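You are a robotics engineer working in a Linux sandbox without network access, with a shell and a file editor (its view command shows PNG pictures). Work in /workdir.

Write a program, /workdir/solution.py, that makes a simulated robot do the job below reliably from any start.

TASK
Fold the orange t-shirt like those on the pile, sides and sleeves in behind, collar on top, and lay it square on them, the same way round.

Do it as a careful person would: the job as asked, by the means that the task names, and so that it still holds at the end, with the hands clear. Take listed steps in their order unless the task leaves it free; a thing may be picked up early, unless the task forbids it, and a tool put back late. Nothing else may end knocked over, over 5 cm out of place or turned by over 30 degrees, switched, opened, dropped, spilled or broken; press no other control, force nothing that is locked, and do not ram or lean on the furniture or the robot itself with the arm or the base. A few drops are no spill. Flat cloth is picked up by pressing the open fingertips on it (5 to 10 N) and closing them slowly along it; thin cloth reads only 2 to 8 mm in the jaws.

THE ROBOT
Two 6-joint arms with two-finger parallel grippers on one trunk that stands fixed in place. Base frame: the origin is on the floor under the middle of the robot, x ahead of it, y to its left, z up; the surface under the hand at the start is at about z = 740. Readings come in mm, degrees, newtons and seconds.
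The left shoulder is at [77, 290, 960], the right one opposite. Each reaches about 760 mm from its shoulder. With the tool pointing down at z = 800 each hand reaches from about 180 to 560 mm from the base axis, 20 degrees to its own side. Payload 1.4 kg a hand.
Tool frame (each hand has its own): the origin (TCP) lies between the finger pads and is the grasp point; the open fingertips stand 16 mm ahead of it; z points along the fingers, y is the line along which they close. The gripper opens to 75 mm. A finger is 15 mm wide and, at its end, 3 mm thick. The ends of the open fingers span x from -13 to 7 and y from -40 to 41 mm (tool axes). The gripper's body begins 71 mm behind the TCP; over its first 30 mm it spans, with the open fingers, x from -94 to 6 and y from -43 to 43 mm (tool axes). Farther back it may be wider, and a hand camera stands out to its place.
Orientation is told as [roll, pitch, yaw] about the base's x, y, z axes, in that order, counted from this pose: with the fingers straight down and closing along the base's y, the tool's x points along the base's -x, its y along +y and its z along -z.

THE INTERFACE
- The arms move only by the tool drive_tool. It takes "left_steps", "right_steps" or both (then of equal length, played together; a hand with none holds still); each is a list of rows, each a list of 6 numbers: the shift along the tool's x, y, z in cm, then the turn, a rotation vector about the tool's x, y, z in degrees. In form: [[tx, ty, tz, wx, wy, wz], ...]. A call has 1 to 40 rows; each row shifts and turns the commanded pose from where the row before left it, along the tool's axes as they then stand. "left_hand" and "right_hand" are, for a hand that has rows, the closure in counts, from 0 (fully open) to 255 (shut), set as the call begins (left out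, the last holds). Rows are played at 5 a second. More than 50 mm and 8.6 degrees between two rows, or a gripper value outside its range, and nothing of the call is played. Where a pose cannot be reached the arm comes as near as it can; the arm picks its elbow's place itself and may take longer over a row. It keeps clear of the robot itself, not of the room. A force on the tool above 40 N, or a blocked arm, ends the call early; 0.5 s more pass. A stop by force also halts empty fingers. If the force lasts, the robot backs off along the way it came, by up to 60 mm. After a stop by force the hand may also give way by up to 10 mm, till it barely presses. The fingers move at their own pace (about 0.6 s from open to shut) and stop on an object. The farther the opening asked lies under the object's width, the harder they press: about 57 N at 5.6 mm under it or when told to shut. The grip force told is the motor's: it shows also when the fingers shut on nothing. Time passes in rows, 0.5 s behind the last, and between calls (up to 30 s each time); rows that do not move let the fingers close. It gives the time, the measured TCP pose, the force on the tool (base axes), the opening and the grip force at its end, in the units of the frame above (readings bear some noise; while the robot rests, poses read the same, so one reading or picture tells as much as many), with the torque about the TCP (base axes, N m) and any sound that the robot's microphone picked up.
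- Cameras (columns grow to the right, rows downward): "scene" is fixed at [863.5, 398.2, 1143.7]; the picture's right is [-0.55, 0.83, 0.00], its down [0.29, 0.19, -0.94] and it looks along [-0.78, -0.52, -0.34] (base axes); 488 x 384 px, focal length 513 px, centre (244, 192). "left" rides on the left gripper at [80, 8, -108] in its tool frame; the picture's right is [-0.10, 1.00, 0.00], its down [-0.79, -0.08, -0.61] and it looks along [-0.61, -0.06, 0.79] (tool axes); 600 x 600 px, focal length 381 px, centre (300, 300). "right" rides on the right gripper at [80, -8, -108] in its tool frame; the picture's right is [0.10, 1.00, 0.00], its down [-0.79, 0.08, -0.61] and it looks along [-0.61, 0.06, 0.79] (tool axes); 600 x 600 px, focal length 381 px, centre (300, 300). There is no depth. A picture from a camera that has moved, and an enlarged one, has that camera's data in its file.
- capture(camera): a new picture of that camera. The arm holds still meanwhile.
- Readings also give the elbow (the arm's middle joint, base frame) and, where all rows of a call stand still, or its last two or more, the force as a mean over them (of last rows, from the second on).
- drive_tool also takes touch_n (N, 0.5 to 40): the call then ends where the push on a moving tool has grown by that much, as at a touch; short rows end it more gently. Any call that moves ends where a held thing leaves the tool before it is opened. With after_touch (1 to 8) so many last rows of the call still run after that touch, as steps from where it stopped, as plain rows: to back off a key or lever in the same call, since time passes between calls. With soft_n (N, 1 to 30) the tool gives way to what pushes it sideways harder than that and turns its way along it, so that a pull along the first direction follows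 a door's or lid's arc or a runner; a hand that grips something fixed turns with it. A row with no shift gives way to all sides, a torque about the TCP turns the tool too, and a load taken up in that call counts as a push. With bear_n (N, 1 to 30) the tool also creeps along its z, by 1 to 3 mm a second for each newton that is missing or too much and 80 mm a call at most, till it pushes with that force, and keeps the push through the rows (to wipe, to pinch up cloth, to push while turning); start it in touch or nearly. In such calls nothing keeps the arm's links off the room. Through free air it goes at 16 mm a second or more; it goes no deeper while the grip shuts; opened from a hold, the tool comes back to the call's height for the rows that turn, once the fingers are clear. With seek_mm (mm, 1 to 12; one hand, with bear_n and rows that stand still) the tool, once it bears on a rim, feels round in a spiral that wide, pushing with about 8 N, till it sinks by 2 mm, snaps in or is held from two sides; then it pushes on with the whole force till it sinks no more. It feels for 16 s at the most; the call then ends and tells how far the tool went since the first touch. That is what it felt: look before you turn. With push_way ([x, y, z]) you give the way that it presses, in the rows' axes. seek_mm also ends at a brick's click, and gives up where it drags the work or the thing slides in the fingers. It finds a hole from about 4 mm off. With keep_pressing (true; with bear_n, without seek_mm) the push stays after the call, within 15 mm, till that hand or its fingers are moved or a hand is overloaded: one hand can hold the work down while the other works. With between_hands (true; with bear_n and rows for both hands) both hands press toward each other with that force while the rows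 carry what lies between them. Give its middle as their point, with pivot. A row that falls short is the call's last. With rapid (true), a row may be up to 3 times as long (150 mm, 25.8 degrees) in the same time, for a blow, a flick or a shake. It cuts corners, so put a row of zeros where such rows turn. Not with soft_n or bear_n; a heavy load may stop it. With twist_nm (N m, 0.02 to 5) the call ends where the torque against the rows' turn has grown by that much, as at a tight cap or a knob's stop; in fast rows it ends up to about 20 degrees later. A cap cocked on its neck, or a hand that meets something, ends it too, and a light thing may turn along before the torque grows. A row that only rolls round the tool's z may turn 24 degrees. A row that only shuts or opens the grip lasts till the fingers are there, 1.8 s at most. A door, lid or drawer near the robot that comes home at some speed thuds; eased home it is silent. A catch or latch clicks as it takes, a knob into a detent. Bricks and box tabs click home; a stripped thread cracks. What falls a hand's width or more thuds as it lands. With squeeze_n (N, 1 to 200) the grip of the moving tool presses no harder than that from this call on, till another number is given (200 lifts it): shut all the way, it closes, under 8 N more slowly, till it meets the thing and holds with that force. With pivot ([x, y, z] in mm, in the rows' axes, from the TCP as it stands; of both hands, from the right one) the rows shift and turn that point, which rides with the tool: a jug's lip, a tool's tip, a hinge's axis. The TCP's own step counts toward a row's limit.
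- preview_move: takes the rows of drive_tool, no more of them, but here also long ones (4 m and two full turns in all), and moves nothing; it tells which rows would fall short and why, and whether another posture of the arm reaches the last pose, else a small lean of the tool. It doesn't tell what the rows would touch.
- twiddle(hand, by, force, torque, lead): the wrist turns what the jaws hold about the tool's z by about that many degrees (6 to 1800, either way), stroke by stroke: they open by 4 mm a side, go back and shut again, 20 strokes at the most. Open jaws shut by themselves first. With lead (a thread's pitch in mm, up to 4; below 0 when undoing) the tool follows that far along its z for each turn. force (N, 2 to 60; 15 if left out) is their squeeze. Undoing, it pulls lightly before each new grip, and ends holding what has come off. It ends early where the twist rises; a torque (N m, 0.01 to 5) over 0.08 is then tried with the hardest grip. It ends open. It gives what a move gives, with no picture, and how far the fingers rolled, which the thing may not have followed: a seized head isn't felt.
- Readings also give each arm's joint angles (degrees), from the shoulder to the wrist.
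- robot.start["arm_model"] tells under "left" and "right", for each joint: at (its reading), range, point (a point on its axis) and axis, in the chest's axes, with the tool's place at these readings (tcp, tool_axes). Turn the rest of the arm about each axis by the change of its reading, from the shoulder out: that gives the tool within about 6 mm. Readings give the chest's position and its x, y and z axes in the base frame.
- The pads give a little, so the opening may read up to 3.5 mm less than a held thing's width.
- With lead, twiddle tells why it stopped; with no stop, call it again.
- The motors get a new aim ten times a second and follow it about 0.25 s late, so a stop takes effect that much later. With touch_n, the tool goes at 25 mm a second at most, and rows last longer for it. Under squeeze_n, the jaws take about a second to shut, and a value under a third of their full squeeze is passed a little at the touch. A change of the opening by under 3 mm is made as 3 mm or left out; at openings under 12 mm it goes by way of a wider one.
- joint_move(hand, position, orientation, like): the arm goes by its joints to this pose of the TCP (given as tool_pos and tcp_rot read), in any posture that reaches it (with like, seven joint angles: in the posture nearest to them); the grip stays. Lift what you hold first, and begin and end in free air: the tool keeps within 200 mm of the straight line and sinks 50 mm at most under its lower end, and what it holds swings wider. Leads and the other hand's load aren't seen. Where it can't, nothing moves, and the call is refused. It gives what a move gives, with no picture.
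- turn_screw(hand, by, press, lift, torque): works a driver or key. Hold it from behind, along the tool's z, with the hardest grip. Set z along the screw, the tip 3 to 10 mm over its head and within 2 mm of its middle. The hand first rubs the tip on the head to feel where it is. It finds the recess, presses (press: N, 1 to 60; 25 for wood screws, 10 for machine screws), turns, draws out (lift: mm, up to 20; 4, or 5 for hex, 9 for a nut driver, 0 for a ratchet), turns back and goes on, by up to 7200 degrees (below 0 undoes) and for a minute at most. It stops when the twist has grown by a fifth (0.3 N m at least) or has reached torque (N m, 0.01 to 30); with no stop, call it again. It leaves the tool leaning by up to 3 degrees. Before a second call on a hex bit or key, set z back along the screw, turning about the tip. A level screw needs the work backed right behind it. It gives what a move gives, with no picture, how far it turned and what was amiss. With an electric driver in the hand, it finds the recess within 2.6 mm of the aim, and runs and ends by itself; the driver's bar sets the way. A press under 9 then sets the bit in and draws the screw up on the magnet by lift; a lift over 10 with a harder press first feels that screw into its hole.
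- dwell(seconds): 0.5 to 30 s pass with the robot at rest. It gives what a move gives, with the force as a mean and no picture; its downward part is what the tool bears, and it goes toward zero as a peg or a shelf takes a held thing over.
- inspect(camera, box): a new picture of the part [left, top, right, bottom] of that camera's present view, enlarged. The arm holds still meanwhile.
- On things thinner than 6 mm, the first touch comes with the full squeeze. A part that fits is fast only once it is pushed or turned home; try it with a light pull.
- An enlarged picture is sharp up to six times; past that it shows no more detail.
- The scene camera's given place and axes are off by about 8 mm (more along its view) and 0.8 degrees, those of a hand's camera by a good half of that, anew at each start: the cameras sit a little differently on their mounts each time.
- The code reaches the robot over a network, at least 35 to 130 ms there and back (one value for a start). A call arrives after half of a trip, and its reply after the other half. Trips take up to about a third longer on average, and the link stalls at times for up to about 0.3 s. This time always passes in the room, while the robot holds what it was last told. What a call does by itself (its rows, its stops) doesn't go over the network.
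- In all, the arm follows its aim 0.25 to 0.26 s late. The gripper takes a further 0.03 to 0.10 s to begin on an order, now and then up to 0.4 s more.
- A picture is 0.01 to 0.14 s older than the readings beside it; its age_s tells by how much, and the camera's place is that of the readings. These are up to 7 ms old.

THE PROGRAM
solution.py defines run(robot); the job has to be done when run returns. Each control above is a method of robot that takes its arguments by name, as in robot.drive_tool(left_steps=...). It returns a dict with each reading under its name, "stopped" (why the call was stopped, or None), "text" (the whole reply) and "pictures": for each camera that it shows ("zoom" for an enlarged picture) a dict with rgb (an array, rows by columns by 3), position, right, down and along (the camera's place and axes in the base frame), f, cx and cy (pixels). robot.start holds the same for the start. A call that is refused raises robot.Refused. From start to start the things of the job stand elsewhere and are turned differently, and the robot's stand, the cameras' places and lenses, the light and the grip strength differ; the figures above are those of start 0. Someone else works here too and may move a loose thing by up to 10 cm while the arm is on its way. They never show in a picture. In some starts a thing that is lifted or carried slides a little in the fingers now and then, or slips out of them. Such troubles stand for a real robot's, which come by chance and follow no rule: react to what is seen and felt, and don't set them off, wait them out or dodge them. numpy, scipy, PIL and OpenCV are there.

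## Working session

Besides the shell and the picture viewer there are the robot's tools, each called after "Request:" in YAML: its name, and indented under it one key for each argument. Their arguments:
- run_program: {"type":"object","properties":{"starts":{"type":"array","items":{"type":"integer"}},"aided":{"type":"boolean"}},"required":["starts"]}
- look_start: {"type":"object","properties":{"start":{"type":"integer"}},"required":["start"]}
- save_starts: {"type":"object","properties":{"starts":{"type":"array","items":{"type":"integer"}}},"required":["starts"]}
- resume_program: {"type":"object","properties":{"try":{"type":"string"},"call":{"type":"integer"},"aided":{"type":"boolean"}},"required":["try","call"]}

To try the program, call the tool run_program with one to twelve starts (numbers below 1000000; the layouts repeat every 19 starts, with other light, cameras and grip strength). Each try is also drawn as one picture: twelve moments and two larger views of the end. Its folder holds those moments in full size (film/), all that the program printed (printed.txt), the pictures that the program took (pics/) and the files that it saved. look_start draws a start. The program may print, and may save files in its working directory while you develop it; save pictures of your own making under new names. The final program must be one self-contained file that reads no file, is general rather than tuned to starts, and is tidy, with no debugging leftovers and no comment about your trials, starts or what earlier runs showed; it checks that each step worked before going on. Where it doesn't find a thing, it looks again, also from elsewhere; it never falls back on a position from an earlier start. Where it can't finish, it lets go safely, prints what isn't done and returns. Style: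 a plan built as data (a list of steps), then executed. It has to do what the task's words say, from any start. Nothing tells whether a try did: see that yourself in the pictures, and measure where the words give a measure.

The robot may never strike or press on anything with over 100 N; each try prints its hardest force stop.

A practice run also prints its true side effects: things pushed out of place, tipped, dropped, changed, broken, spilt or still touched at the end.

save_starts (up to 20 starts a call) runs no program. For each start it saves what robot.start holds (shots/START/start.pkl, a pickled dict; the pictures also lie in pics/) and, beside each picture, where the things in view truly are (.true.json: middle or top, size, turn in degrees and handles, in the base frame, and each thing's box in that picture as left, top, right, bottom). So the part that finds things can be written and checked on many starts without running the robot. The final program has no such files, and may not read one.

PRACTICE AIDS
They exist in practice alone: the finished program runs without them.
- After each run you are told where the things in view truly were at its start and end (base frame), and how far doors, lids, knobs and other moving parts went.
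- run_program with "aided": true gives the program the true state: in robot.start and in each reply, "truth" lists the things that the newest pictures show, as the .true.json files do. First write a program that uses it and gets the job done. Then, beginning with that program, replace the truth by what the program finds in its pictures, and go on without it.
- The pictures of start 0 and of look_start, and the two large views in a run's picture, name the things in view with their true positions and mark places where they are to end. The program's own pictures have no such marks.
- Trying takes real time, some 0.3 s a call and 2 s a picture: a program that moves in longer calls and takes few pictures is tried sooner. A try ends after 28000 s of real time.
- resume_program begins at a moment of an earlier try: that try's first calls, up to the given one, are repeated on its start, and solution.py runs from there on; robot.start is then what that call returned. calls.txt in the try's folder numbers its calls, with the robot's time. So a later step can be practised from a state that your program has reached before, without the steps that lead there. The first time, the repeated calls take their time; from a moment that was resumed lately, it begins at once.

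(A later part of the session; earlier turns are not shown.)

```bash
cd /workdir; cat src/kin.py src/cal.py src/rig.py
```

```text
import collections
import contextlib
import itertools
import math

import cv2
import numpy as np
from scipy import ndimage
from scipy.spatial import cKDTree
from scipy.spatial.distance import cdist
from scipy.spatial.transform import Rotation

# ---------------------------------------------------------------- geometry (mm, degrees)

UP = np.array([0.0, 0.0, 1.0])


def norm(v):
    return np.linalg.norm(v, axis=-1)


def unit(v):
    v = np.asarray(v, float)
    return v / np.maximum(norm(v), 1e-9)[..., None]


def dot(a, b):
    return (a * b).sum(-1)


def wrap(angle, period=360.0):
    return (angle + period / 2) % period - period / 2


def heading(v):
    v = np.asarray(v, float)
    return np.degrees(np.arctan2(v[..., 1], v[..., 0]))


def way(angle):
    return np.stack([np.cos(np.radians(angle)), np.sin(np.radians(angle))], -1)


def across(v):
    return np.stack([-v[..., 1], v[..., 0]], -1)


def at_height(xy, z):
    xy = np.asarray(xy, float)[..., :2]
    return np.concatenate([xy, (np.zeros(xy.shape[:-1]) + z)[..., None]], -1)


def turn(vector):
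    return Rotation.from_rotvec(np.asarray(vector, float), degrees=True).as_matrix()


def turn_of(matrix):
    return Rotation.from_matrix(matrix).as_rotvec(degrees=True)


def grid(*axes):
    return np.stack(np.meshgrid(*axes, indexing="ij"), -1).reshape(-1, len(axes)).astype(float)


def disc(radius):
    size = 2 * int(round(radius)) + 1
    return cv2.getStructuringElement(cv2.MORPH_ELLIPSE, (size, size))


def blur(image, sigma):
    return cv2.GaussianBlur(np.asarray(image, np.float32), (0, 0), sigma)


# ---------------------------------------------------------------- the arms

HANDS = ("left", "right")
SIDE = {"left": 1.0, "right": -1.0}
OTHER = {"left": "right", "right": "left"}
BASE = {hand: np.array([60.0, 300.0 * SIDE[hand], 960.0]) for hand in HANDS}
DOWN = np.diag([-1.0, 1.0, -1.0])
LOW = np.array([-148.0, -60.0, 24.0, -88.0, 12.0, -118.0])
HIGH = np.array([173.0, 118.0, 165.0, 88.0, 168.0, 118.0])
UPPER_ARM, FOREARM, FOREARM_KINK, WRIST = 264.0, 252.2, 13.76, 74.0
TCP = np.array([43.9, 0.0, 166.3])            # from the wrist's centre, in tool axes
TIP = TCP + [3.0, 0.0, 16.0]                  # between the fingertips
LENS = TCP + [80.0, 0.0, -108.0]
FULL_OPENING = 75.0


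def attitude(yaw, lean, roll=0.0):
    """Tool axes: fingers down, rolled about themselves, leaned forward, then turned by yaw."""
    angles = np.stack(np.broadcast_arrays(yaw, -np.asarray(lean, float), roll), -1)
    matrix = Rotation.from_euler("ZYZ", angles.reshape(-1, 3), degrees=True).as_matrix()
    return (matrix @ DOWN).reshape(angles.shape[:-1] + (3, 3))


def links(hand, joints):
    """Shoulder, elbow, wrist joint, wrist centre and tool axes."""
    side = SIDE[hand]
    q = np.moveaxis(np.radians(joints), -1, 0)[..., None]
    out = np.concatenate([np.cos(q[0]), -side * np.sin(q[0]), 0 * q[0]], -1)

    def along(angle):
        return np.sin(angle) * out + np.cos(angle) * UP

    pitch = q[1] + q[2] + q[3]
    shoulder = BASE[hand] + 20.0 * out
    elbow = shoulder + UPPER_ARM * along(q[1])
    wrist = elbow + FOREARM * along(q[1] + q[2] - math.radians(FOREARM_KINK))
    swing = side * (q[4] - math.pi / 2)
    z = np.cos(swing) * along(pitch) + np.sin(swing) * np.cross(UP, out)
    back = -along(pitch - math.pi / 2)
    x = np.cos(q[5]) * back - side * np.sin(q[5]) * np.cross(z, back)
    return shoulder, elbow, wrist, wrist + WRIST * along(pitch), np.stack([x, np.cross(z, x), z], -1)


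def pose_of(hand, joints, point=TIP):
    *_, centre, axes = links(hand, joints)
    return centre + axes @ point, axes


def joints_for(hand, place, axes, point=TIP):
    """Joint angles for a pose; out of reach the elbow comes out beyond its range."""
    side = SIDE[hand]
    w = place - axes @ point - BASE[hand]
    out = unit(w * [1.0, 1.0, 0.0])
    x, z = axes[..., 0], axes[..., 2]
    pitch = np.arctan2(dot(z, out), z[..., 2]) % (2 * math.pi)
    swing = np.arcsin(np.clip(dot(z, np.cross(UP, out)), -1, 1))
    back = np.cos(pitch)[..., None] * out - np.sin(pitch)[..., None] * UP
    roll = np.arctan2(dot(np.cross(back, x), z), dot(back, x))
    u, v = dot(w, out) - 20.0 - WRIST * np.sin(pitch), w[..., 2] - WRIST * np.cos(pitch)
    bend = np.arccos(np.clip((u * u + v * v - UPPER_ARM ** 2 - FOREARM ** 2) / (2 * UPPER_ARM * FOREARM), -1, 1))
    lift = np.arctan2(u, v) - np.arctan2(FOREARM * np.sin(bend), UPPER_ARM + FOREARM * np.cos(bend))
    bend = bend + math.radians(FOREARM_KINK)
    return np.degrees(np.stack([-side * np.arctan2(out[..., 1], out[..., 0]), lift, bend, pitch - lift - bend,
                                math.pi / 2 + side * swing, -side * roll], -1))


def slack(joints):
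    return np.minimum(joints - LOW, HIGH - joints).min(-1)


HAND_BALLS = np.array([[0, 0, 0, 42], [0, 0, 50, 36], [0, 0, 90, 48], [25, 35, 100, 26], [25, -35, 100, 26],
                       [-25, 35, 100, 26], [-25, -35, 100, 26], [35, 15, 135, 24], [35, -15, 135, 24],
                       [44, 0, 165, 20], [75, 0, 50, 14], [130, 0, 50, 24]], float)
BALL_RADII = np.r_[[42.0] * 4, [40.0] * 4, HAND_BALLS[:, 3]]
WIDE_RADII = BALL_RADII + np.r_[0, 0, 13, 13, 13, 6, 0, 0, 6, [0] * 11]      # with more room at elbow and wrist


def balls(hand, joints):
    """Centres of spheres (BALL_RADII) that wrap the arm, the gripper and its camera."""
    shoulder, elbow, wrist, centre, axes = links(hand, joints)
    arm = [a + (b - a) * k for a, b in ((shoulder, elbow), (elbow, wrist)) for k in (0.25, 0.5, 0.75, 1.0)]
    tool = centre[..., None, :] + np.einsum("...ij,kj->...ki", axes, HAND_BALLS[:, :3])
    return np.concatenate([np.stack(arm, -2), tool], -2)


def arms_gap(joints):
    a, b = (balls(hand, joints[hand]) for hand in HANDS)
    return (norm(a[..., :, None, :] - b[..., None, :, :]) - WIDE_RADII[:, None] - WIDE_RADII).min((-1, -2))


def trunk_distance(points):
    """Distance from the beam that carries the arms and from the post on it."""
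    beam = norm(np.maximum(np.abs(points - [10.0, 0.0, 860.0]) - [135.0, 385.0, 35.0], 0))
    return np.minimum(beam, norm(points[..., :2]) - 45.0)


def trunk_gap(hand, joints):
    return (trunk_distance(balls(hand, joints)) - BALL_RADII)[..., 6:].min(-1)


def outward(hand, place):
    return heading(np.asarray(place)[..., :2] - BASE[hand][:2])


def distance(hand, place):
    return norm(np.asarray(place)[..., :2] - BASE[hand][:2])


# ---------------------------------------------------------------- pictures and self-calibration

TABLE_Z = 740.0
GRIPPER_IN_VIEW = np.array([[0, 600], [0, 395], [150, 228], [238, 228], [238, 405], [355, 405], [355, 228],
                            [450, 228], [600, 395], [600, 600]])
FINGER_ENDS = np.array([[5.5, -39.3, 16.0], [5.5, 39.3, 16.0]]) + TCP


def colours(rgb):
    """Masks of orange cloth and of the green table top."""
    r, g, b = cv2.split(blur(rgb, 0.8))
    return (r > 1.4 * g) & (r > 2.0 * b) & (r > 35), (g > 1.15 * r + 3) & (g > 0.8 * b) & (g > 25)


def find_fingertips(rgb):
    cloth, table = colours(rgb)
    found = {}
    for finger, left in enumerate((140, 350)):
        other = (~(cloth | table))[215:315, left:left + 110].astype(np.uint8)
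        other = cv2.morphologyEx(other, cv2.MORPH_OPEN, np.ones((3, 3), np.uint8))
        rows, columns = np.nonzero(other)
        if not len(rows) or not 10 < rows.min() < 78:
            continue
        top = rows.min()
        if all(4 < other[top + k].sum() < 14 + k for k in (6, 12, 20)) and np.ptp(columns[rows < top + 20]) < 34:
            found[finger] = np.array([left + columns[rows < top + 5].mean() + 0.5, 215.0 + top])
    return found


class Chart:
    """A raster over a level rectangle: rows run toward the robot, columns to its right."""

    def __init__(self, low, high, step):
        self.high, self.step = np.asarray(high, float), step
        self.shape = tuple(int(n) for n in (self.high - low) / step)

    def places(self):
        return self.high - np.moveaxis(np.indices(self.shape, np.float32), 0, -1) * self.step

    def place(self, pixels):
        return self.high - np.asarray(pixels, float)[..., ::-1] * self.step

    def pixel(self, places):
        return ((self.high - np.asarray(places, float)[..., :2]) / self.step)[..., ::-1]

    def read(self, image, places):
        column, row = np.moveaxis(np.rint(self.pixel(places)).astype(int), -1, 0)
        return image[np.clip(row, 0, self.shape[0] - 1), np.clip(column, 0, self.shape[1] - 1)]

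    def fill(self, polygon):
        corners = np.rint(self.pixel(polygon) * 8).astype(np.int32)
        return cv2.fillPoly(np.zeros(self.shape, np.uint8), [corners], 1, shift=3) > 0


TABLE_CHART = Chart((-100, -950), (1100, 950), 2.5)


def gravity_load(hand, joints):
    """Rough torque of the arm's own weight on each joint (N m)."""
    nudged = joints + np.r_[np.eye(6), -np.eye(6)] * 0.5
    _, elbow, wrist, centre, axes = links(hand, nudged)
    energy = 9.81e-3 * (1.1 * elbow[:, 2] + wrist[:, 2] + (centre + axes @ [9.0, 0.0, 56.0])[:, 2])
    return (energy[:6] - energy[6:]) / math.radians(1)


def error_terms(hand, joints):
    """Linear map from zero offsets, sag and play to the error of each joint's reading."""
    load = gravity_load(hand, joints)
    return np.hstack([np.eye(6), -np.diag(load), -np.diag(np.tanh(load / 0.06))])


class Shot:
    """A hand camera's picture, with the best known place of the camera."""

    def __init__(self, hand, picture, joints):
        self.hand, self.joints, self.rgb = hand, joints, np.asarray(picture["rgb"], np.uint8)
        self.focal, self.centre = picture["f"], np.array([picture["cx"], picture["cy"]])
        self.position = np.array(picture["position"], float)
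        self.axes = np.column_stack([picture["right"], picture["down"], picture["along"]])
        wrist, tool = pose_of(hand, joints, np.zeros(3))
        self.mount = tool.T @ (self.position - wrist), tool.T @ self.axes
        self.terms = error_terms(hand, joints)
        self.clear = cv2.fillPoly(np.ones(self.rgb.shape[:2], np.uint8), [GRIPPER_IN_VIEW], 0)

    def camera(self, errors):
        """The camera's place and axes, given errors of the joints (6) and of its mount (6)."""
        wrist, tool = pose_of(self.hand, self.joints + errors[..., :6], np.zeros(3))
        position = wrist + np.einsum("...ij,...j->...i", tool, self.mount[0] + errors[..., 6:9])
        return position, tool @ self.mount[1] @ turn(errors[..., 9:12])

    def pixel(self, points):
        v = (points - self.position) @ self.axes
        return v[..., :2] / np.maximum(v[..., 2:], 1.0) * self.focal + self.centre

    def rays(self, pixels):
        return at_height((pixels - self.centre) / self.focal, 1.0)

    def place(self, pixels, z):
        v = self.rays(pixels) @ self.axes.T
        return self.position[:2] + v[..., :2] * (z - self.position[2]) / np.minimum(v[..., 2:], -1e-3)

    def laid_on(self, chart, z, *images):
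        """The images as they would lie on a level plane at that height."""
        frame = np.column_stack([[0, -chart.step, 0], [-chart.step, 0, 0], at_height(chart.high, z) - self.position])
        lens = np.array([[self.focal, 0, self.centre[0] - 0.5], [0, self.focal, self.centre[1] - 0.5], [0, 0, 1]])
        return [cv2.warpPerspective(image, lens @ self.axes.T @ frame, chart.shape[::-1],
                                    flags=cv2.INTER_LINEAR | cv2.WARP_INVERSE_MAP) for image in images]

    def hide_balls(self, centres, radii):
        depths = (centres - self.position) @ self.axes[:, 2]
        sizes = self.focal * radii * norm(centres - self.position) / np.maximum(depths, 1.0) ** 2
        for pixel, size, depth in zip(self.pixel(centres), sizes, depths):
            if depth > 60 and np.abs(pixel - self.centre).max() < 1.2 * self.focal:
                cv2.circle(self.clear, tuple(pixel.astype(int).tolist()), int(size), 0, -1)

    def silhouette(self, corners):
        hull = cv2.convexHull(np.clip(self.pixel(corners), -9000, 9000).astype(np.int32))
        return cv2.fillPoly(np.zeros_like(self.clear), [hull], 1) > 0

    def steepness(self):
        """For each pixel, how squarely it looks down; zero on the robot and toward the horizon."""
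        size = self.rgb.shape[1::-1]
        pixels = np.stack(np.meshgrid(*(np.arange(5, n, 10) for n in size)), -1)
        down = cv2.resize((-unit(self.rays(pixels)) @ self.axes[2]).astype(np.float32), size)
        return down * (down > 0.3) * self.clear


class Grain:
    """The mottle of the table top in one shot, seen from above."""
    PATCH = 16

    def __init__(self, shot, z):
        self.position, self.axes = shot.position, shot.axes
        table = cv2.erode((colours(shot.rgb)[1] & (shot.steepness() > 0.4)).astype(np.uint8), disc(4))
        fineness = (shot.position[2] - z) / shot.focal / TABLE_CHART.step
        light = blur(np.log(shot.rgb.sum(2, dtype=np.float32) + 10), max(0.4, 0.5 / fineness))
        light, table = shot.laid_on(TABLE_CHART, z, light, table.astype(np.float32))
        table = (table > 0.99).astype(np.float32)

        def mean(image, sigma):
            return blur(image * table, sigma) / np.maximum(blur(table, sigma), 1e-3)

        mottle = mean(light, 1.0) - mean(light, 3.0)
        table = cv2.erode(table, disc(3))
        self.mottle = mottle * table / (np.sqrt(mean(mottle ** 2, 6.0)) + 1e-3)
        self.usable = cv2.blur(table, (2 * self.PATCH,) * 2) > 0.75
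        self.z = z

    def rays(self, pixels):
        v = (at_height(TABLE_CHART.place(pixels), self.z) - self.position) @ self.axes
        return v / v[:, 2:]

    def match(self, other, search):
        """Rays of both cameras that meet the same spots of the table, or None."""
        half, edge = self.PATCH, self.PATCH + search
        spots = np.argwhere((self.usable & other.usable)[edge:-edge - 1:18, edge:-edge - 1:18]) * 18 + edge
        pairs = []
        for row, column in spots[::len(spots) // 70 + 1]:
            score = cv2.matchTemplate(other.mottle[row - edge:row + edge + 1, column - edge:column + edge + 1],
                                      self.mottle[row - half:row + half + 1, column - half:column + half + 1],
                                      cv2.TM_CCORR) / (2 * half + 1) ** 2
            y, x = np.unravel_index(score.argmax(), score.shape)
            if 0 < y < 2 * search and 0 < x < 2 * search and score[y, x] > 0.15:
                dx, dy = ((a - c) / (2 * (a - 2 * b + c)) for a, b, c in (score[y, x - 1:x + 2], score[y - 1:y + 2, x]))
                pairs.append([[column, row], [column + x + dx - search, row + y + dy - search]])
        if len(pairs) < 7:
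            return None
        here, there = (np.ascontiguousarray(p) for p in np.moveaxis(np.array(pairs, np.float32), 1, 0))
        fit, good = cv2.estimateAffine2D(here, there, ransacReprojThreshold=1.6)
        if fit is None or good.sum() < max(7, 0.3 * len(pairs)) or np.abs(fit[:, :2] - np.eye(2)).max() > 0.2:
            return None
< truncated lines 353-439 >
...s[1:] - spots[0]).T / 0.01

            for (a, b), (rays_a, rays_b) in self.ties.items():
                (spots_a, slopes_a), (spots_b, slopes_b) = on_table(a, rays_a), on_table(b, rays_b)
                miss = spots_a - spots_b
                weight = np.repeat(0.25 / (1 + (norm(miss.reshape(-1, 2)) / tolerance) ** 2), 2)
                slopes, chain = np.hstack([slopes_a, -slopes_b]), np.vstack([chains[a], chains[b]])
                used = np.flatnonzero(chain.any(0))
                slopes = slopes @ chain[:, used]
                normal[np.ix_(used, used)] += slopes.T @ (slopes * weight[:, None])
                slope[used] += slopes.T @ (weight * miss)
            for (hand, finger), pixels in self.fingertips.items():
                if pixels:
                    index = next(i for i, shot in enumerate(self.shots) if shot.hand == hand)
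                    shot, e = self.shots[index], errors[index]
                    v = np.einsum("ki,kij->kj", FINGER_ENDS[finger] - shot.mount[0] - e[:, 6:9],
                                  shot.mount[1] @ turn(e[:, 9:12]))
                    seen = v[:, :2] / v[:, 2:] * shot.focal + shot.centre
                    slopes = (seen[1:] - seen[0]).T / 0.01 @ chains[index]
                    normal += slopes.T @ slopes / 4.0
                    slope += slopes.T @ (seen[0] - np.median(pixels, 0)) / 4.0
            self.values -= np.linalg.solve(normal, slope)
        for shot, chain in zip(self.shots, chains):
            shot.position, shot.axes = shot.camera(chain @ self.values)


# ---------------------------------------------------------------- moving

class Trouble(Exception):
    """A step did not work out; the plan decides how to go on."""


ROW_TIME, ROW_TURN, TRAVEL_SPEED = 0.2, 7.4, 210.0
FRICTION_LAG = np.array([0.17, 0.55, 0.35, 0.25, 0.35, 0.35])
ARMS_GAP, TRUNK_GAP, FLOOR_GAP = 62.0, 42.0, 9.0
ATTITUDES = grid(np.arange(-180, 180, 15), [-62, -45, -30, -15, 0, 8, 16, 24, 31, 38, 44, 55, 67, 80, 95, 110], [0])
FAR_ATTITUDES = grid([-45, -30, -18, -8, 0, 8, 18, 30, 45], [62, 75, 86, 96, 106], np.arange(-88, 89, 22))
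ROLLED_ATTITUDES = grid(np.arange(-180, 180, 15), [-62, -45, 55, 67, 80, 95], [-48, -24, 24, 48])
PINCH_TILT = 44.0                             # lets two hands pinch a hand's width apart
BULKY = np.r_[4:15, 18, 19]                   # the balls from the forearm on, without the fingers


def through(points, pieces=12):
    """A finely drawn polyline through the given points."""
    points = np.asarray(points, float)
    ticks = np.linspace(0, len(points) - 1, (len(points) - 1) * pieces + 1)
    return np.column_stack([np.interp(ticks, np.arange(len(points)), column) for column in points.T])


def rows_of(tracks, speed):
    """Resamples finely drawn joint tracks into rows that all hands play together."""
    span = 0.0
    for hand, track in tracks.items():
        place, axes = pose_of(hand, track, TCP)
        turned = norm(turn_of(axes[:-1].transpose(0, 2, 1) @ axes[1:]))
        span = np.maximum(span, np.maximum(norm(np.diff(place, axis=0)) / (speed * ROW_TIME), turned / ROW_TURN))
    clock = np.r_[0.0, np.cumsum(span + 1e-6)]
    ticks = np.linspace(0, clock[-1], math.ceil(clock[-1]) + 1)[1:]
    return {hand: np.column_stack([np.interp(ticks, clock, q) for q in track.T]) for hand, track in tracks.items()}


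def twists_of(hand, choices, tilt):
    """How far each attitude twists the ridge of cloth in the jaws, with the hand one way round and the other."""
    if not tilt:
        return [np.abs(wrap(choices[:, 0] + flip)) for flip in (0, 180)]
    level, rise = way(tilt - PINCH_TILT)
    wanted = np.array([-SIDE[hand] * level, 0.0, rise]) @ attitude(*choices.T)[..., ::2]
    return [np.degrees(np.arccos(np.clip(wanted @ way(angle), -1, 1))) for angle in (180 - PINCH_TILT, PINCH_TILT - 14)]


class Postures:
    """The ways in which a hand can reach a waypoint, with their costs for the hand one way round and the other.

    A waypoint is x, y, z, the heading of the ridge of cloth in the jaws, how much that matters, and the fingers'
    wanted tilt along the ridge toward the other hand (0 leaves it free).
    """

    def __init__(self, hand, waypoint, floor):
        ridge, care, tilt = waypoint[3:]
        far = FAR_ATTITUDES[(FAR_ATTITUDES[:, 2] == 0) | (tilt > 0)] + [outward(hand, waypoint) - ridge, 0, 0]
        choices = [ATTITUDES] + [far] * int(distance(hand, waypoint) > 600)
        if tilt > PINCH_TILT:
            choices.append(ROLLED_ATTITUDES[np.min(twists_of(hand, ROLLED_ATTITUDES, tilt), 0) < 20])
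        choices = np.vstack(choices)
        joints = joints_for(hand, waypoint[:3], attitude(*(choices + [ridge, 0, 0]).T))
        fits = np.flatnonzero(slack(joints) > 4.0)
        spheres = balls(hand, joints[fits])[:, BULKY]
        room = np.minimum((spheres[..., 2] - BALL_RADII[BULKY] - floor(spheres)).min(1) - FLOOR_GAP,
                          trunk_gap(hand, joints[fits]) - TRUNK_GAP)
        fits = fits[room > 0]
        if not len(fits):
            raise Trouble(f"the {hand} hand cannot reach {np.round(waypoint[:3])}")
        self.joints = joints[fits]
        self.axes = links(hand, self.joints)[-1].reshape(-1, 9)
        self.spheres = balls(hand, self.joints)[:, 2:].astype(np.float32)
        strain = 0.1 * (choices[fits, 1] / 45) ** 2 + np.abs(choices[fits, 2]) / 200 + 0.5 / slack(self.joints)
        self.costs = [strain + care * ((twist / 45) ** 2 + 2000 * (twist > 100)) for twist in twists_of(hand, choices[fits], tilt)]

    def gaps(self, other):
        apart = cdist(self.spheres.reshape(-1, 3), other.spheres.transpose(1, 0, 2).reshape(-1, 3))
        apart = (apart.reshape(self.spheres.shape[:2] + (-1,)) - WIDE_RADII[2:, None]).min(1)
        return (apart.reshape(len(apart), -1, len(other.joints)) - WIDE_RADII[2:, None]).min(1)

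    def steps_from(self, other, rapid):
        too_far = rapid and cdist(self.axes, other.axes) > math.sqrt(8) * math.sin(math.radians(25.4 / 2))
        return (cdist(self.joints, other.joints, "sqeuclidean") / 45 ** 2 + 20 * too_far).astype(np.float32)


def plan_tracks(paths, floor, start=None, rapid=0):
    """The cheapest joint tracks along the hands' waypoints that keep the arms apart, and their cost.

    Each of the last `rapid` legs is to fit into one rapid row.
    """
    options = [[Postures(hand, waypoint, floor) for waypoint in path] for hand, path in paths.items()]
    for hand, line in zip(paths if start else (), options):
        line[0].costs = [cost + (norm(line[0].joints - start[hand]) / 20) ** 2 for cost in line[0].costs]
    crowding = [np.maximum(0, ARMS_GAP - both[0].gaps(both[1])) ** 2 / 12 if len(both) == 2 else 0.0
                for both in zip(*options)]
    steps = [[line[k].steps_from(line[k - 1], k >= len(line) - rapid) for k in range(1, len(line))] for line in options]
    best = None
    for flips in np.ndindex((2,) * len(paths)):
        totals = []
        for k, both in enumerate(zip(*options)):
            total = totals[-1] if k else 0.0
            if k and len(both) == 1:
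                total = (steps[0][k - 1] + total).min(1)
            elif k:
                rows, columns = (np.argsort(total.min(axis))[:40] for axis in (1, 0))
                total = (steps[0][k - 1][:, rows, None] + total[np.ix_(rows, columns)]).min(1)
                total = (total[:, :, None] + steps[1][k - 1].T[columns]).min(1)
            totals.append(total + crowding[k] + sum(np.ix_(*(one.costs[flip] for one, flip in zip(both, flips)))))
        if best is None or totals[-1].min() < best[-1].min():
            best = totals
    if best[-1].min() > 100:
        raise Trouble("the hands would wring the cloth or meet each other")
    picks = []
    for k in reversed(range(len(best))):
        onward = sum(np.ix_(*(line[k][pick] for line, pick in zip(steps, picks[0])))) if picks else 0.0
        picks.insert(0, np.unravel_index((best[k] + onward).argmin(), best[k].shape))
    tracks = {hand: np.array([one.joints[pick[i]] for one, pick in zip(options[i], picks)]) for i, hand in enumerate(paths)}
    if len(tracks) == 2 and arms_gap({hand: through(track, 3) for hand, track in tracks.items()}).min() < ARMS_GAP - 12:
        raise Trouble("the arms would be in each other's way")
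    return tracks, best[-1].min()


class Rig:
    """The robot, moved in calibrated coordinates."""

    def __init__(self, robot):
        self.robot, self.reply = robot, robot.start
        self.calibration = Calibration()
        self.order, self.aim, self.trend, self.adrift = {}, {}, {}, set()
        self.take_readings_as_orders(HANDS)

    @property
    def table_z(self):
        return self.calibration.table_z

    def read_pose(self, hand):
        axes = Rotation.from_euler("xyz", self.reply[hand + "_tcp_rot"], degrees=True).as_matrix() @ DOWN
        return np.array(self.reply[hand + "_tool_pos"], float), axes

    def read_joints(self, hand):
        return joints_for(hand, *self.read_pose(hand), TCP)

    def corrected(self, hand, joints):
        return joints + self.calibration.joint_error(hand, joints)

    def joints(self, hand):
        """The true joint angles that the hand was last sent to."""
        return self.corrected(hand, self.aim[hand])

    def held(self, hands):
        return {hand: self.joints(hand) for hand in hands}

    def tip(self, hand):
        return pose_of(hand, self.corrected(hand, self.read_joints(hand)))[0]

    def width(self, hand):
        return self.reply[hand + "_gripper_width"]

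    def force(self, hand):
        return np.array(self.reply.get(hand + "_mean force", self.reply[hand + "_ft_force"]), float)

    def take_readings_as_orders(self, hands):
        for hand in hands:
            self.order[hand], self.aim[hand], self.trend[hand] = self.read_pose(hand), self.read_joints(hand), np.zeros(6)

    def step_to(self, hand, joints, stride):
        """The row that takes the hand's order to true joint angles, ahead of friction."""
        error = self.calibration.joint_error
        aim = joints - error(hand, joints - error(hand, joints))
        self.trend[hand], self.aim[hand] = np.clip(self.trend[hand] + aim - self.aim[hand], -1, 1), aim
        place, axes = self.order[hand]
        goal = pose_of(hand, np.clip(aim + FRICTION_LAG * self.trend[hand], LOW, HIGH), TCP)
        shift, turned = axes.T @ (goal[0] - place), turn_of(axes.T @ goal[1])
        share = 1 / max(1, norm(shift) / (49.8 * stride), norm(turned) / (8.55 * stride))
        self.order[hand] = place + axes @ shift * share, axes @ turn(turned * share)
        return (np.r_[shift / 10, turned] * share).tolist()

    def drive(self, steps, opening=None, **options):
        """Plays rows; False if one of them fell short."""
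        for hand, rows in steps.items():
            options[hand + "_steps"] = rows
            if opening is not None:
                options[hand + "_hand"] = int(round(255 * (1 - opening / FULL_OPENING)))
        try:
            self.reply = self.robot.drive_tool(**options)
            fault = self.reply["stopped"]
        except self.robot.Refused as refusal:
            fault = str(refusal)
        short = any("out of reach" in key for key in self.reply)
        if fault or short:
            self.adrift.update(steps)
            self.take_readings_as_orders([hand for hand, rows in steps.items() if fault or np.any(rows)])
        if fault:
            raise Trouble(f"a move was cut short: {fault}")
        return not short

    def anchor(self):
        """After a move was cut short only a whole pose makes the hand's order certain again, since rows tell changes."""
        for hand in sorted(self.adrift):
            place, axes = self.order[hand]
            angles = Rotation.from_matrix(axes @ DOWN).as_euler("xyz", degrees=True)
            with contextlib.suppress(self.robot.Refused):
                self.reply = self.robot.joint_move(hand=hand, position=place.tolist(), orientation=angles.tolist(),
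                                                   like=list(self.reply[hand + "_joint angles"]))
                self.adrift.remove(hand)

    def play(self, rows, opening=None, **options):
        """Drives the hands through rows of joint angles, going on past a row that falls a little short."""
        count, first, shortfalls = len(next(iter(rows.values()))), 0, 0
        stride = 3 if options.get("rapid") else 1
        while first < count:
            batch = {hand: joints[first:first + 40] for hand, joints in rows.items()}
            if self.drive({hand: [self.step_to(hand, q, stride) for q in batch[hand]] for hand in rows}, opening, **options):
                first += 40
                continue
            shortfalls += 1
            first += 1 + sum(norm(batch[hand] - self.joints(hand)) for hand in rows).argmin()
            if shortfalls > 5:
                raise Trouble("the arms cannot follow their way")

    def follow(self, tracks, speed=TRAVEL_SPEED, opening=None, **options):
        """Drives the hands from where they are along tracks of joint angles."""
        tracks = {hand: through(np.vstack([self.joints(hand), track]), 6) for hand, track in tracks.items()}
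        self.play(rows_of(tracks, speed), opening, **options)

    def travel(self, goals, opening=None):
        """Takes empty hands to joint angles, keeping clear of each other, the trunk and the cloth."""
        now = {hand: self.joints(hand) for hand in HANDS}
        end = {hand: goals.get(hand, now[hand]) for hand in HANDS}
        best = None
        for detours in grid(range(4), range(4)).astype(int):
            tracks, gaps = {}, []
            for hand, detour in zip(HANDS, detours):
                middle = (now[hand] + end[hand]) / 2
                middle += ([0] * 6, [0, -12, -5, 0, 0, 0], [-18, -14, 0, 0, 0, 0], [-40, -25, 5, 0, 0, 0])[detour]
                tracks[hand] = through([now[hand], middle, end[hand]])
                low = (balls(hand, tracks[hand])[..., 2] - BALL_RADII).min(1)
                gaps += [trunk_gap(hand, tracks[hand]), 35.0 + low - min(low[0], low[-1], self.table_z + 110)]
            gaps.append(arms_gap(tracks) - 30.0)
            fault = sum(max(0.0, min(30.0, gap[0], gap[-1]) - gap.min()) for gap in gaps)
            if best is None or fault + detours.sum() < best[0]:
                best = fault + detours.sum(), tracks
            if best[0] < 1:
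                break
        self.play(rows_of(best[1], TRAVEL_SPEED), opening)

    def set_fingers(self, hands, opening):
        self.drive({hand: [[0.0] * 6] for hand in hands}, opening)

    def shot_of(self, hand, picture):
        shot = Shot(hand, picture, self.read_joints(hand))
        shot.hide_balls(balls(OTHER[hand], self.read_joints(OTHER[hand])), BALL_RADII + 8)
        self.calibration.add(shot, self.width(hand) > FULL_OPENING - 1)
        return shot

    def shoot(self, hand):
        return self.shot_of(hand, self.robot.capture(camera=hand)["pictures"][hand])
```

```bash
cd /workdir; cat src/look.py src/shirt.py src/carry.py
```

```text
# ---------------------------------------------------------------- looking at the table

CAMERA_AXES = np.array([[0.0, -0.79, -0.61], [1.0, 0.0, 0.0], [0.0, -0.61, 0.79]])


def view_quality(hand, joints, spots):
    """How well the hand's camera would see each spot, from 0 to 1."""
    lens, axes = pose_of(hand, joints, LENS)
    rays = spots - lens[:, None]
    v = rays @ (axes @ turn([0, 0, 5.7 * SIDE[hand]]) @ CAMERA_AXES)
    x, y = v[..., 0] / np.maximum(v[..., 2], 1), v[..., 1] / np.maximum(v[..., 2], 1)
    seen = (np.abs(x) < 0.74) & (y > -0.74) & (y < -0.22 + np.maximum(np.abs(x) - 0.42, 0))
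    return seen * (unit(rays)[..., 2] ** 2)


def viewpoint(rig, hand, spots, seen, other):
    """Joint angles from which the hand adds most to what is seen of the spots."""
    chance = np.random.default_rng(0)
    low, high = np.array([-100, -30, 45, 20, 35, -110]), np.array([85, 60, 120, 80, 145, 110])
    joints, now = chance.uniform(low, high, (1200, 6)), rig.joints(hand)
    for scatter in (12.0, 7.0, 4.0, 2.0):
        quality = view_quality(hand, joints, spots)
        tip = pose_of(hand, joints)[0]
        score = (np.maximum(quality, seen) + 0.25 * quality).mean(1) - np.abs(joints - now).max(1) / 1500
        score -= np.maximum(0, rig.table_z + 200 - tip[:, 2]) / 100
        top = np.argsort(-score)[:250]
        gap = np.minimum(arms_gap({hand: joints[top], OTHER[hand]: other}), trunk_gap(hand, joints[top]))
        best = joints[top[np.argsort(np.maximum(0, 70 - gap) / 100 - score[top])[:25]]]
        joints = np.r_[best, np.clip(np.repeat(best, 20, 0) + chance.normal(0, scatter, (500, 6)), low, high)]
    return best[0]


ASIDE = np.array([-5.0, -22.0, 100.0, 78.0, 90.0, 0.0])
OVERLOOK = np.array([40.0, -15.0, 90.0, 80.0, 122.0, -110.0])


def look_at(rig, places):
    """One shot of the places from each hand."""
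    spots = at_height(places, rig.table_z)
    first = min(HANDS, key=lambda hand: abs(distance(hand, spots.mean(0)) - 480))
    goals = {first: viewpoint(rig, first, spots, 0.0, ASIDE)}
    goals[OTHER[first]] = viewpoint(rig, OTHER[first], spots, view_quality(first, goals[first][None], spots), goals[first])
    rig.travel(goals, FULL_OPENING)
    rig.anchor()
    return [shot for shot in map(rig.shoot, HANDS) if shot.trusted]


def around(centre, radius):
    offsets = grid(np.linspace(-1, 1, 9), np.linspace(-1, 1, 9))
    return np.asarray(centre)[:2] + offsets[norm(offsets) < 1.1] * radius


class TopView:
    """Shots joined into one view from straight above, leaving out what a box with the hidden corners covers."""

    def __init__(self, shots, chart, z, hidden=None):
        self.chart = chart
        self.rgb = np.zeros(chart.shape + (3,), np.uint8)
        self.table, self.cloth = np.zeros(chart.shape, bool), np.zeros(chart.shape, bool)
        best = np.zeros(chart.shape, np.float32)
        for shot in shots:
            steep = shot.steepness() * (True if hidden is None else ~shot.silhouette(hidden))
            kinds = np.dstack([*colours(shot.rgb), steep > 0]).astype(np.float32)
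            rgb, steep, kinds = shot.laid_on(chart, z, shot.rgb, steep, kinds)
            inside = kinds[..., 2] > 0.99
            better = inside & (steep > best)
            self.rgb[better], best[better] = rgb[better], steep[better]
            self.cloth |= inside & (kinds[..., 0] > 0.5)
            self.table |= inside & (kinds[..., 1] > 0.5)
        self.cloth &= ~self.table
        self.seen = best > 0
        red, _, blue = cv2.split(blur(self.rgb, 0.8) + 1)
        patch = np.ones((int(36 / chart.step),) * 2, np.uint8)
        self.ink = (self.seen & ~self.table & (red < 0.72 * cv2.morphologyEx(red, cv2.MORPH_CLOSE, patch))
                    & (blue / red > 1.3 * cv2.morphologyEx(blue / red, cv2.MORPH_OPEN, patch)))


def chart_around(centre, radius, step=1.0):
    return Chart(np.asarray(centre) - radius, np.asarray(centre) + radius, step)


def parts_of(mask, chart, least_area):
    """The connected parts of a mask with their holes filled, largest first."""
    contours = cv2.findContours(mask.astype(np.uint8), cv2.RETR_EXTERNAL, cv2.CHAIN_APPROX_NONE)[0]
    return [cv2.fillPoly(np.zeros(mask.shape, np.uint8), [contour], 1) > 0
            for contour in sorted(contours, key=cv2.contourArea, reverse=True)
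            if cv2.contourArea(contour) * chart.step ** 2 > least_area]


class Table:
    """The table top, as far as it has been seen."""

    def __init__(self, shots, z):
        view = TopView(shots, TABLE_CHART, z)
        parts = parts_of(cv2.morphologyEx(view.table.astype(np.uint8), cv2.MORPH_OPEN, disc(4)), TABLE_CHART, 50000)
        if not parts:
            raise Trouble("the table is not to be seen")
        top = cv2.fillPoly(np.zeros(TABLE_CHART.shape, np.uint8), [cv2.convexHull(np.argwhere(parts[0].T))], 1)
        self.depth = (ndimage.distance_transform_edt(top) - ndimage.distance_transform_edt(1 - top)) * TABLE_CHART.step

    def inside(self, places):
        """How far the places lie inside the table's edge."""
        return TABLE_CHART.read(self.depth, places)


# ---------------------------------------------------------------- the shirt as seen from above
# Places on a shirt are (down, side): mm from the collar's tips toward the hem, and to the left of its middle.

def mirrored(half):
    half = np.array(half, float)
    return np.vstack([half, half[::-1] * [1, -1]])


OUTLINE = mirrored([[11, 0], [9, 38], [0, 54], [15, 66], [48, 134], [114, 248], [187, 200], [174, 161], [424, 157]])
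EYE = np.array([[101.0, 33.0], [131.0, 46.5], [131.0, 18.0]])
PRINT = [EYE, EYE * [1, -1], mirrored([[135, 0], [147, 6.5]]),
         mirrored([[164, 14], [171, 25], [160, 35], [153, 55], [183, 38], [192, 16], [183, 9]])]
PRINT_MIDDLE, MIDDLE = np.array([150.0, 0.0]), np.array([212.0, 0.0])
SHIRT_LENGTH, BODY_SIDE = 424.0, 158.0
STRIP_SIDE, RIM_STEP, PRINT_FOUND = 88.0, 5.0, 0.62


class Frame:
    """A shirt's own axes on the table; the heading points toward its collar."""

    def __init__(self, place, angle, own=(0.0, 0.0)):
        self.angle, self.up, self.left = float(angle), way(angle), across(way(angle))
        self.axes = np.array([-self.up, self.left])
        self.origin = np.asarray(place, float)[:2] - np.asarray(own) @ self.axes

    def place(self, own):
        return self.origin + np.asarray(own, float) @ self.axes

    def own(self, places):
        return (np.asarray(places)[..., :2] - self.origin) @ self.axes.T


def find_print(ink, chart):
    """The frame in which the chest print matches the dark pixels best, and how well (0 to 1)."""
    def stencil(angle, step):
        patch = Chart((-75 - step / 2,) * 2, (72, 72), step)
        frame = Frame((0, 0), angle, PRINT_MIDDLE)
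        return blur(sum(patch.fill(frame.place(shape)) for shape in PRINT), 2.0 / step)

    def best_of(image, high, step, angles):
        found = []
        for angle in angles:
            mark = stencil(angle, step)
            score = 2 * cv2.matchTemplate(image, mark, cv2.TM_CCORR) / (
                cv2.matchTemplate(image ** 2, np.ones_like(mark), cv2.TM_CCORR) + (mark ** 2).sum())
            found.append((score.max(), angle, high - 72 - step * np.array(np.unravel_index(score.argmax(), score.shape))))
        return max(found, key=lambda one: one[0])

    image, high = np.pad(blur(ink, 2.0 / chart.step), 100), chart.high + 100 * chart.step
    _, angle, place = best_of(image[::3, ::3], high, 3 * chart.step, range(0, 360, 8))
    row, column = np.maximum((high - place - 82) / chart.step, 0).astype(int)
    size = int(168 / chart.step)
    score, angle, place = best_of(image[row:row + size, column:column + size], high - chart.step * np.array([row, column]),
                                  chart.step, angle + np.arange(-7, 7.1, 0.5))
    return Frame(place, wrap(angle), PRINT_MIDDLE), float(score)


def rim_of(mask, chart):
    """Points round a mask's outer edge, evenly spaced, and the outward normal at each."""
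    contour = max(cv2.findContours(mask.astype(np.uint8), cv2.RETR_EXTERNAL, cv2.CHAIN_APPROX_NONE)[0], key=len)
    line = ndimage.gaussian_filter1d(chart.place(contour[:, 0]), 3.0 / chart.step, axis=0, mode="wrap")
    length = np.r_[0.0, np.cumsum(norm(np.diff(line, axis=0)))]
    points = np.column_stack([np.interp(np.arange(0, length[-1], RIM_STEP), length, column) for column in line.T])
    return points, -across(unit(np.roll(points, -1, 0) - np.roll(points, 1, 0)))


def turned(points, angle):
    return points @ np.array([way(angle), across(way(angle))])


def fit_outline(rim, normals, guess, folded):
    """The frame near the guess in which the rim best follows the outline of a flat shirt with those sides folded."""
    chart = chart_around((0, 0), 300)
    shape = chart.fill(Frame((0, 0), 0, MIDDLE).place(OUTLINE))
    for side in folded:
        shape &= side * chart.places()[..., 1] < STRIP_SIDE
    outline, outward_normals = rim_of(shape, chart)
    tree, place, angle = cKDTree(np.c_[rim, 25 * normals]), guess.place(MIDDLE), guess.angle
    for tolerance in (16.0, 12.0, 9.0, 9.0):
        arms = turned(outline, angle)
        gap, nearest = tree.query(np.c_[place + arms, 25 * turned(outward_normals, angle)])
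        weight, normal = np.exp(-0.5 * (gap / tolerance) ** 2), normals[nearest]
        slopes = np.c_[normal, np.radians(dot(across(arms), normal))]
        change = np.linalg.solve(slopes.T * weight @ slopes + 3 * np.eye(3),
                                 slopes.T * weight @ dot(rim[nearest] - place - arms, normal))
        place, angle = place + change[:2], angle + change[2]
    return Frame(place, wrap(angle), MIDDLE)


class Cloth:
    """One patch of orange cloth in a top view."""

    def __init__(self, view, mask, folded=()):
        self.view, self.chart, self.mask = view, view.chart, mask
        self.rim, self.normals = rim_of(mask, self.chart)
        self.middle = self.chart.place(np.argwhere(mask).mean(0)[::-1])
        self.depth = cv2.distanceTransform(mask.astype(np.uint8), cv2.DIST_L2, 5) * self.chart.step
        ink = view.ink & (self.depth > 8)
        self.front_up = ink.sum() * self.chart.step ** 2 > 600
        self.print_frame, self.print_score = find_print(ink, self.chart)
        self.frame = fit_outline(self.rim, self.normals, self.print_frame, folded) if self.print_score > PRINT_FOUND else None

    @property
    def print_offset(self):
        return self.frame.own(self.print_frame.place(PRINT_MIDDLE)) - PRINT_MIDDLE

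    def unseen_rim(self):
        return self.rim[~self.chart.read(self.view.seen, self.rim + 8 * self.normals)]

    def inset(self, depth):
        """Points that lie that far inside the rim."""
        return np.vstack([rim_of(part, self.chart)[0] for part in parts_of(self.depth > depth, self.chart, 100)])

    def span(self, frame, axis, at):
        """Where the cloth begins and ends along one axis of a frame, on a line at that value of the other."""
        own = np.moveaxis(np.meshgrid(np.arange(-330.0, 520.0), at + np.arange(-8, 9, 4)), 0, -1)
        inside = self.chart.read(self.mask, frame.place(own[..., ::-1] if axis else own))
        return np.median([line[on, 0][[0, -1]] if on.any() else [np.nan] * 2 for line, on in zip(own, inside)], 0)

    def ends(self, side):
        return self.span(self.frame, 0, side)

    def edge(self, side, down):
        """How far the cloth reaches out to one side (1 or -1)."""
        return side * self.span(self.frame, 1, down)[int(side > 0)]


def patches_of(view, table):
    """Masks of the patches of cloth on the table, largest first."""
    solid = cv2.morphologyEx(view.cloth.astype(np.uint8), cv2.MORPH_CLOSE, disc(14 / view.chart.step)) > 0
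    mask = (view.cloth | solid & ~view.table) & (table.inside(view.chart.places()) > -6)
    return parts_of(cv2.morphologyEx(mask.astype(np.uint8), cv2.MORPH_OPEN, disc(2)), view.chart, 6000)


def sightings(shots, guess, z):
    """The camera's place and the print's frame at that height for each shot that shows it, from the nearest on."""
    found = []
    for shot in sorted(shots, key=lambda shot: norm(shot.position[:2] - guess)):
        view = TopView([shot], chart_around(guess, 220), z)
        near_cloth = cv2.erode(cv2.dilate(view.cloth.astype(np.uint8), disc(20)), disc(28)) > 0
        frame, score = find_print(view.ink & near_cloth, view.chart)
        if score > PRINT_FOUND:
            found.append((shot.position, frame))
    return found


def locate_print(shots, guess, z):
    """The height near z at which the lines of sight to a print meet, and its frame there (None if none is seen)."""
    found = sightings(shots, guess, z)
    for _ in range(2):
        if len(found) > 1:
            spots = np.array([frame.place(PRINT_MIDDLE) for _, frame in found])
            lenses = np.array([lens for lens, _ in found])
            slants = (lenses[:, :2] - spots) / (lenses[:, 2:] - z)
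            slants -= slants.mean(0)
            z -= (slants * spots).sum() / ((slants ** 2).sum() + 0.01)
            found = sightings(shots, guess, z)
    return z, found[0][1] if found else None


class Pile:
    """The folded shirts: a box in the frame of the top one's print."""

    def __init__(self, shots, guess, table, table_z):
        self.bottom = table_z
        self.top, self.frame = locate_print(shots, guess, table_z + 35)
        if self.frame is None:
            raise Trouble("the pile is not to be seen")
        view, below = (TopView(shots, chart_around(guess, 260), z) for z in (self.top - 4, table_z + 8))
        view.table |= below.table
        view.cloth &= ~view.table
        face = Cloth(view, max(patches_of(view, table), key=lambda mask: view.chart.read(mask, self.frame.place(PRINT_MIDDLE))))
        self.box = np.array([np.mean([face.span(self.frame, 0, side) for side in (-50, 50)], 0),
                             np.mean([face.span(self.frame, 1, down) for down in (60, 120, 180)], 0)])
        if not (np.abs(self.gap(face.rim)).mean() < 7 and self.size.max() < 0.62 * SHIRT_LENGTH):
            raise Trouble("this cloth is not folded")

    def follow(self, shots):
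        """Takes note if the shots show that the pile has been shifted."""
        for _, frame in sightings(shots, self.middle, self.top)[:1]:
            shift, turn_by = norm(frame.place(PRINT_MIDDLE) - self.frame.place(PRINT_MIDDLE)), abs(wrap(frame.angle - self.frame.angle))
            if shift < 130 and turn_by < 30 and (shift > 10 or turn_by > 4):
                self.frame = frame

    @property
    def middle(self):
        return self.frame.place(self.box.mean(1))

    @property
    def size(self):
        return np.ptp(self.box, axis=1)

    def corners(self, margin):
        level = self.frame.place(grid(*(self.box + [-margin, margin])))
        return np.vstack([at_height(level, self.bottom), at_height(level, self.top)])

    def gap(self, places):
        """How far the places lie outside the pile."""
        out = np.abs(self.frame.own(places) - self.box.mean(1)) - self.size / 2
        return norm(np.maximum(out, 0)) + np.minimum(out.max(-1), 0)

    def floor(self, places):
        return np.where(self.gap(places) < 30, self.top, self.bottom)


# ---------------------------------------------------------------- handling cloth

STIFFNESS = np.array([100.0, 100.0, 135.0, 50.0, 35.0, 35.0])      # of the joints, N m a radian
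PINCH_FORCE = 6.5
LEAST_CLOTH, THIN_PINCH, ALL_LAYERS = 0.7, 2.45, 4.4              # what the jaws read with that in them
PARKED = np.array([-70.0, -22.0, 100.0, 78.0, 90.0, 0.0])
HOVER = np.array([0.0, 0.0, 55.0, 0.0, 0.0, 0.0])


def shifted(hand, joints, shift):
    place, axes = pose_of(hand, joints)
    return joints_for(hand, place + shift, axes)


def pressed(hand, joints, force):
    """The joint angles to ask for, so that the soft arm presses down with that force at this pose."""
    rise = (pose_of(hand, joints + np.eye(6) * 0.1)[0] - pose_of(hand, joints)[0])[:, 2] / math.radians(0.1) / 1000
    return joints - np.degrees(rise * force / STIFFNESS)


def miss_of(rig, hand):
    """What the hand lacks of the place that it was sent to."""
    return np.clip(pose_of(hand, rig.joints(hand))[0] - rig.tip(hand), -15, 15)


def holds_cloth(rig, hand):
    return LEAST_CLOTH < rig.width(hand) < 17.0


def check_hold(rig, hands):
    for hand in hands:
        if not holds_cloth(rig, hand):
            raise Trouble(f"the {hand} hand holds no cloth")


def press_and_shut(rig, goals, opening):
    """Presses the open fingertips on the cloth and shuts them along it."""
    rig.follow({hand: shifted(hand, joints, 24 * UP)[None] for hand, joints in goals.items()}, opening=opening)
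    skid = {hand: 9.0 * pose_of(hand, joints)[1][:, 2] * [1, 1, 0] for hand, joints in goals.items()}
    aims = {hand: shifted(hand, joints, miss_of(rig, hand) * [1, 1, 0.6] - skid[hand]) for hand, joints in goals.items()}
    rig.play({hand: np.array([shifted(hand, joints, 16 * UP), shifted(hand, joints, 5 * UP),
                              pressed(hand, joints, PINCH_FORCE / 2), pressed(hand, joints, PINCH_FORCE)])
              for hand, joints in aims.items()})
    rig.set_fingers(goals, 0.0)
    rig.play({hand: np.array([aims[hand], shifted(hand, joints, 10 * UP)]) for hand, joints in goals.items()})


def pinch(rig, goals, opening):
    """Pinches the cloth up; a hand that gets too little of it tries again with its fingers farther apart."""
    press_and_shut(rig, goals, opening)
    for wider in (12, 24):
        again = {hand: joints for hand, joints in goals.items() if rig.width(hand) < THIN_PINCH}
        if again:
            rig.set_fingers(again, 24.0)
            press_and_shut(rig, again, min(opening + wider, FULL_OPENING))
    check_hold(rig, goals)


def pinch_margin(hand, places, yaw=None):
    """Roughly how far the places lie within the hand's reach for a pinch with about that yaw."""
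    twist = 0.0 if yaw is None else np.abs(wrap(yaw - outward(hand, places), 180)) - 15
    reach = np.interp(twist, [0, 30, 45, 60, 75, 90], [665, 648, 622, 592, 548, 518])
    from_trunk = trunk_distance(at_height(places, 860.0)) - 105
    return np.minimum(reach - distance(hand, places), np.minimum(from_trunk, distance(hand, places) - 200))


def station(places, heights, care=0.0, tilt=0.0):
    """A stop on the hands' way: their middle, the line between them, how much their attitude matters, and their tilt."""
    heights = heights if isinstance(heights, dict) else dict.fromkeys(places, heights)
    ends = [at_height(places[hand], heights[hand]) for hand in HANDS if hand in places]
    line = ends[0] - ends[-1]
    return np.r_[np.mean(ends, 0), heading(line), norm(line[:2]), line[2], care, tilt]


def abreast(middle, angle, width):
    return {hand: middle + SIDE[hand] * way(angle) * width / 2 for hand in HANDS}


class Carry:
    """The way of one or both hands through stations; without twist the fingers close across the line between them.

    It begins with a pinch at the first station, unless the hands hold on already at the joint angles `held`.
    """

    def __init__(self, stations, floor, twist=0.0, hands=HANDS, held=None, rapid=0):
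        self.stations = stations = np.array(stations)
        stations[:, 3] = np.unwrap(stations[:, 3], period=360)
        legs = np.abs(np.diff(stations, axis=0))
        self.marks = np.r_[0, np.cumsum(np.ceil((norm(legs[:, :3]) + legs[:, 4] / 2) / 90 + legs[:, 3] / 40 + 1e-6))].astype(int)
        way_points = np.column_stack([np.interp(np.arange(self.marks[-1] + 1), self.marks, column) for column in stations.T])
        half = at_height(way(way_points[:, 3]) * way_points[:, 4:5], way_points[:, 5]) / 2
        paths = {hand: np.c_[way_points[:, :3] + SIDE[hand] * half, way_points[:, [3, 6, 7]] + [twist, 0, 0]] for hand in hands}
        plans, trouble = [], None
        for lead_in, pinches in [({hand: paths[hand][:1] for hand in hands}, [])] if held else self.approaches(paths):
            try:
                tracks, cost = plan_tracks({hand: np.vstack([lead_in[hand], path[1:], path[-1] + HOVER])
                                            for hand, path in paths.items()}, floor, held, rapid)
            except Trouble as refusal:
                trouble = refusal
                continue
            plans.append((cost + 4 * len(pinches[1:]), tracks, pinches))
            if stations[0, 4] > 240:
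                break
        if not plans:
            raise trouble
        self.cost, self.tracks, self.pinches = min(plans, key=lambda plan: plan[0])
        self.marks += self.pinches[-1][0] if self.pinches else 0
        self.at = self.marks[0] if self.pinches else -1

    @staticmethod
    def approaches(paths):
        """Waypoints up to the first station, and who pinches at which: together, or in turn."""
        yield {hand: [path[0] + HOVER, path[0]] for hand, path in paths.items()}, [(1, tuple(paths))]
        for first in paths if len(paths) == 2 else ():
            second, loose = OTHER[first], np.array([1, 1, 1, 1, 0.05, 1])
            here, there = paths[first][0], paths[second][0]
            waiting = [there * loose + [0, SIDE[second] * aside, height, 0, 0, 0] for aside, height in ((150, 150), (150, 150), (50, 90))]
            yield ({first: [here + HOVER, here] + [here * loose + HOVER / 5] * 3,
                    second: waiting + [there + HOVER, there]}, [(1, (first,)), (4, (second,))])

    def pick_up(self, rig, opening):
        rig.travel({hand: self.tracks[hand][0] if hand in self.tracks else PARKED for hand in HANDS}, opening)
        done = 0
        for index, hands in self.pinches:
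            if index > done + 1:
                rig.follow({hand: track[np.r_[done + 1:index, index - (hand in hands)]] for hand, track in self.tracks.items()})
            pinch(rig, {hand: self.tracks[hand][index] for hand in hands}, opening)
            done = index

    def go_to(self, rig, stop, speed=TRAVEL_SPEED):
        rig.follow({hand: track[self.at + 1:self.marks[stop] + 1] for hand, track in self.tracks.items()}, speed)
        self.at = self.marks[stop]
        check_hold(rig, self.tracks)

    def trim(self, rig):
        """Shifts the rest of the way by what the hands lack of their places, but leaves the pull on the cloth as it is."""
        misses = {hand: miss_of(rig, hand) for hand in HANDS}
        line = unit(rig.tip("left") - rig.tip("right"))
        pull = line * ((misses["left"] - misses["right"]) @ line) / 2
        for hand, track in self.tracks.items():
            trimmed = shifted(hand, track, misses[hand] - SIDE[hand] * pull)
            self.tracks[hand] = np.where(slack(trimmed)[:, None] > 1, trimmed, track)

    def swing_to(self, rig, stop):
        """Goes through the stations up to that one, each in the time of one row."""
        rows = [mark for mark in self.marks if self.at < mark <= self.marks[stop]]
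        rig.play({hand: track[rows] for hand, track in self.tracks.items()}, rapid=True)
        self.at = self.marks[stop]

    def lay_down(self, rig, opening=24.0):
        self.go_to(rig, -1)
        rig.set_fingers(self.tracks, opening)
        rig.follow({hand: [shifted(hand, track[-2], -28 * pose_of(hand, track[-2])[1][:, 2]), track[-1]]
                    for hand, track in self.tracks.items()})


def first_carry(options, *arguments):
    """The first of several lists of stations that the arms can follow."""
    trouble = Trouble("there is no way to take hold of the shirt")
    for stations in options:
        try:
            return Carry(stations, *arguments)
        except Trouble as refusal:
            trouble = refusal
    raise trouble
```

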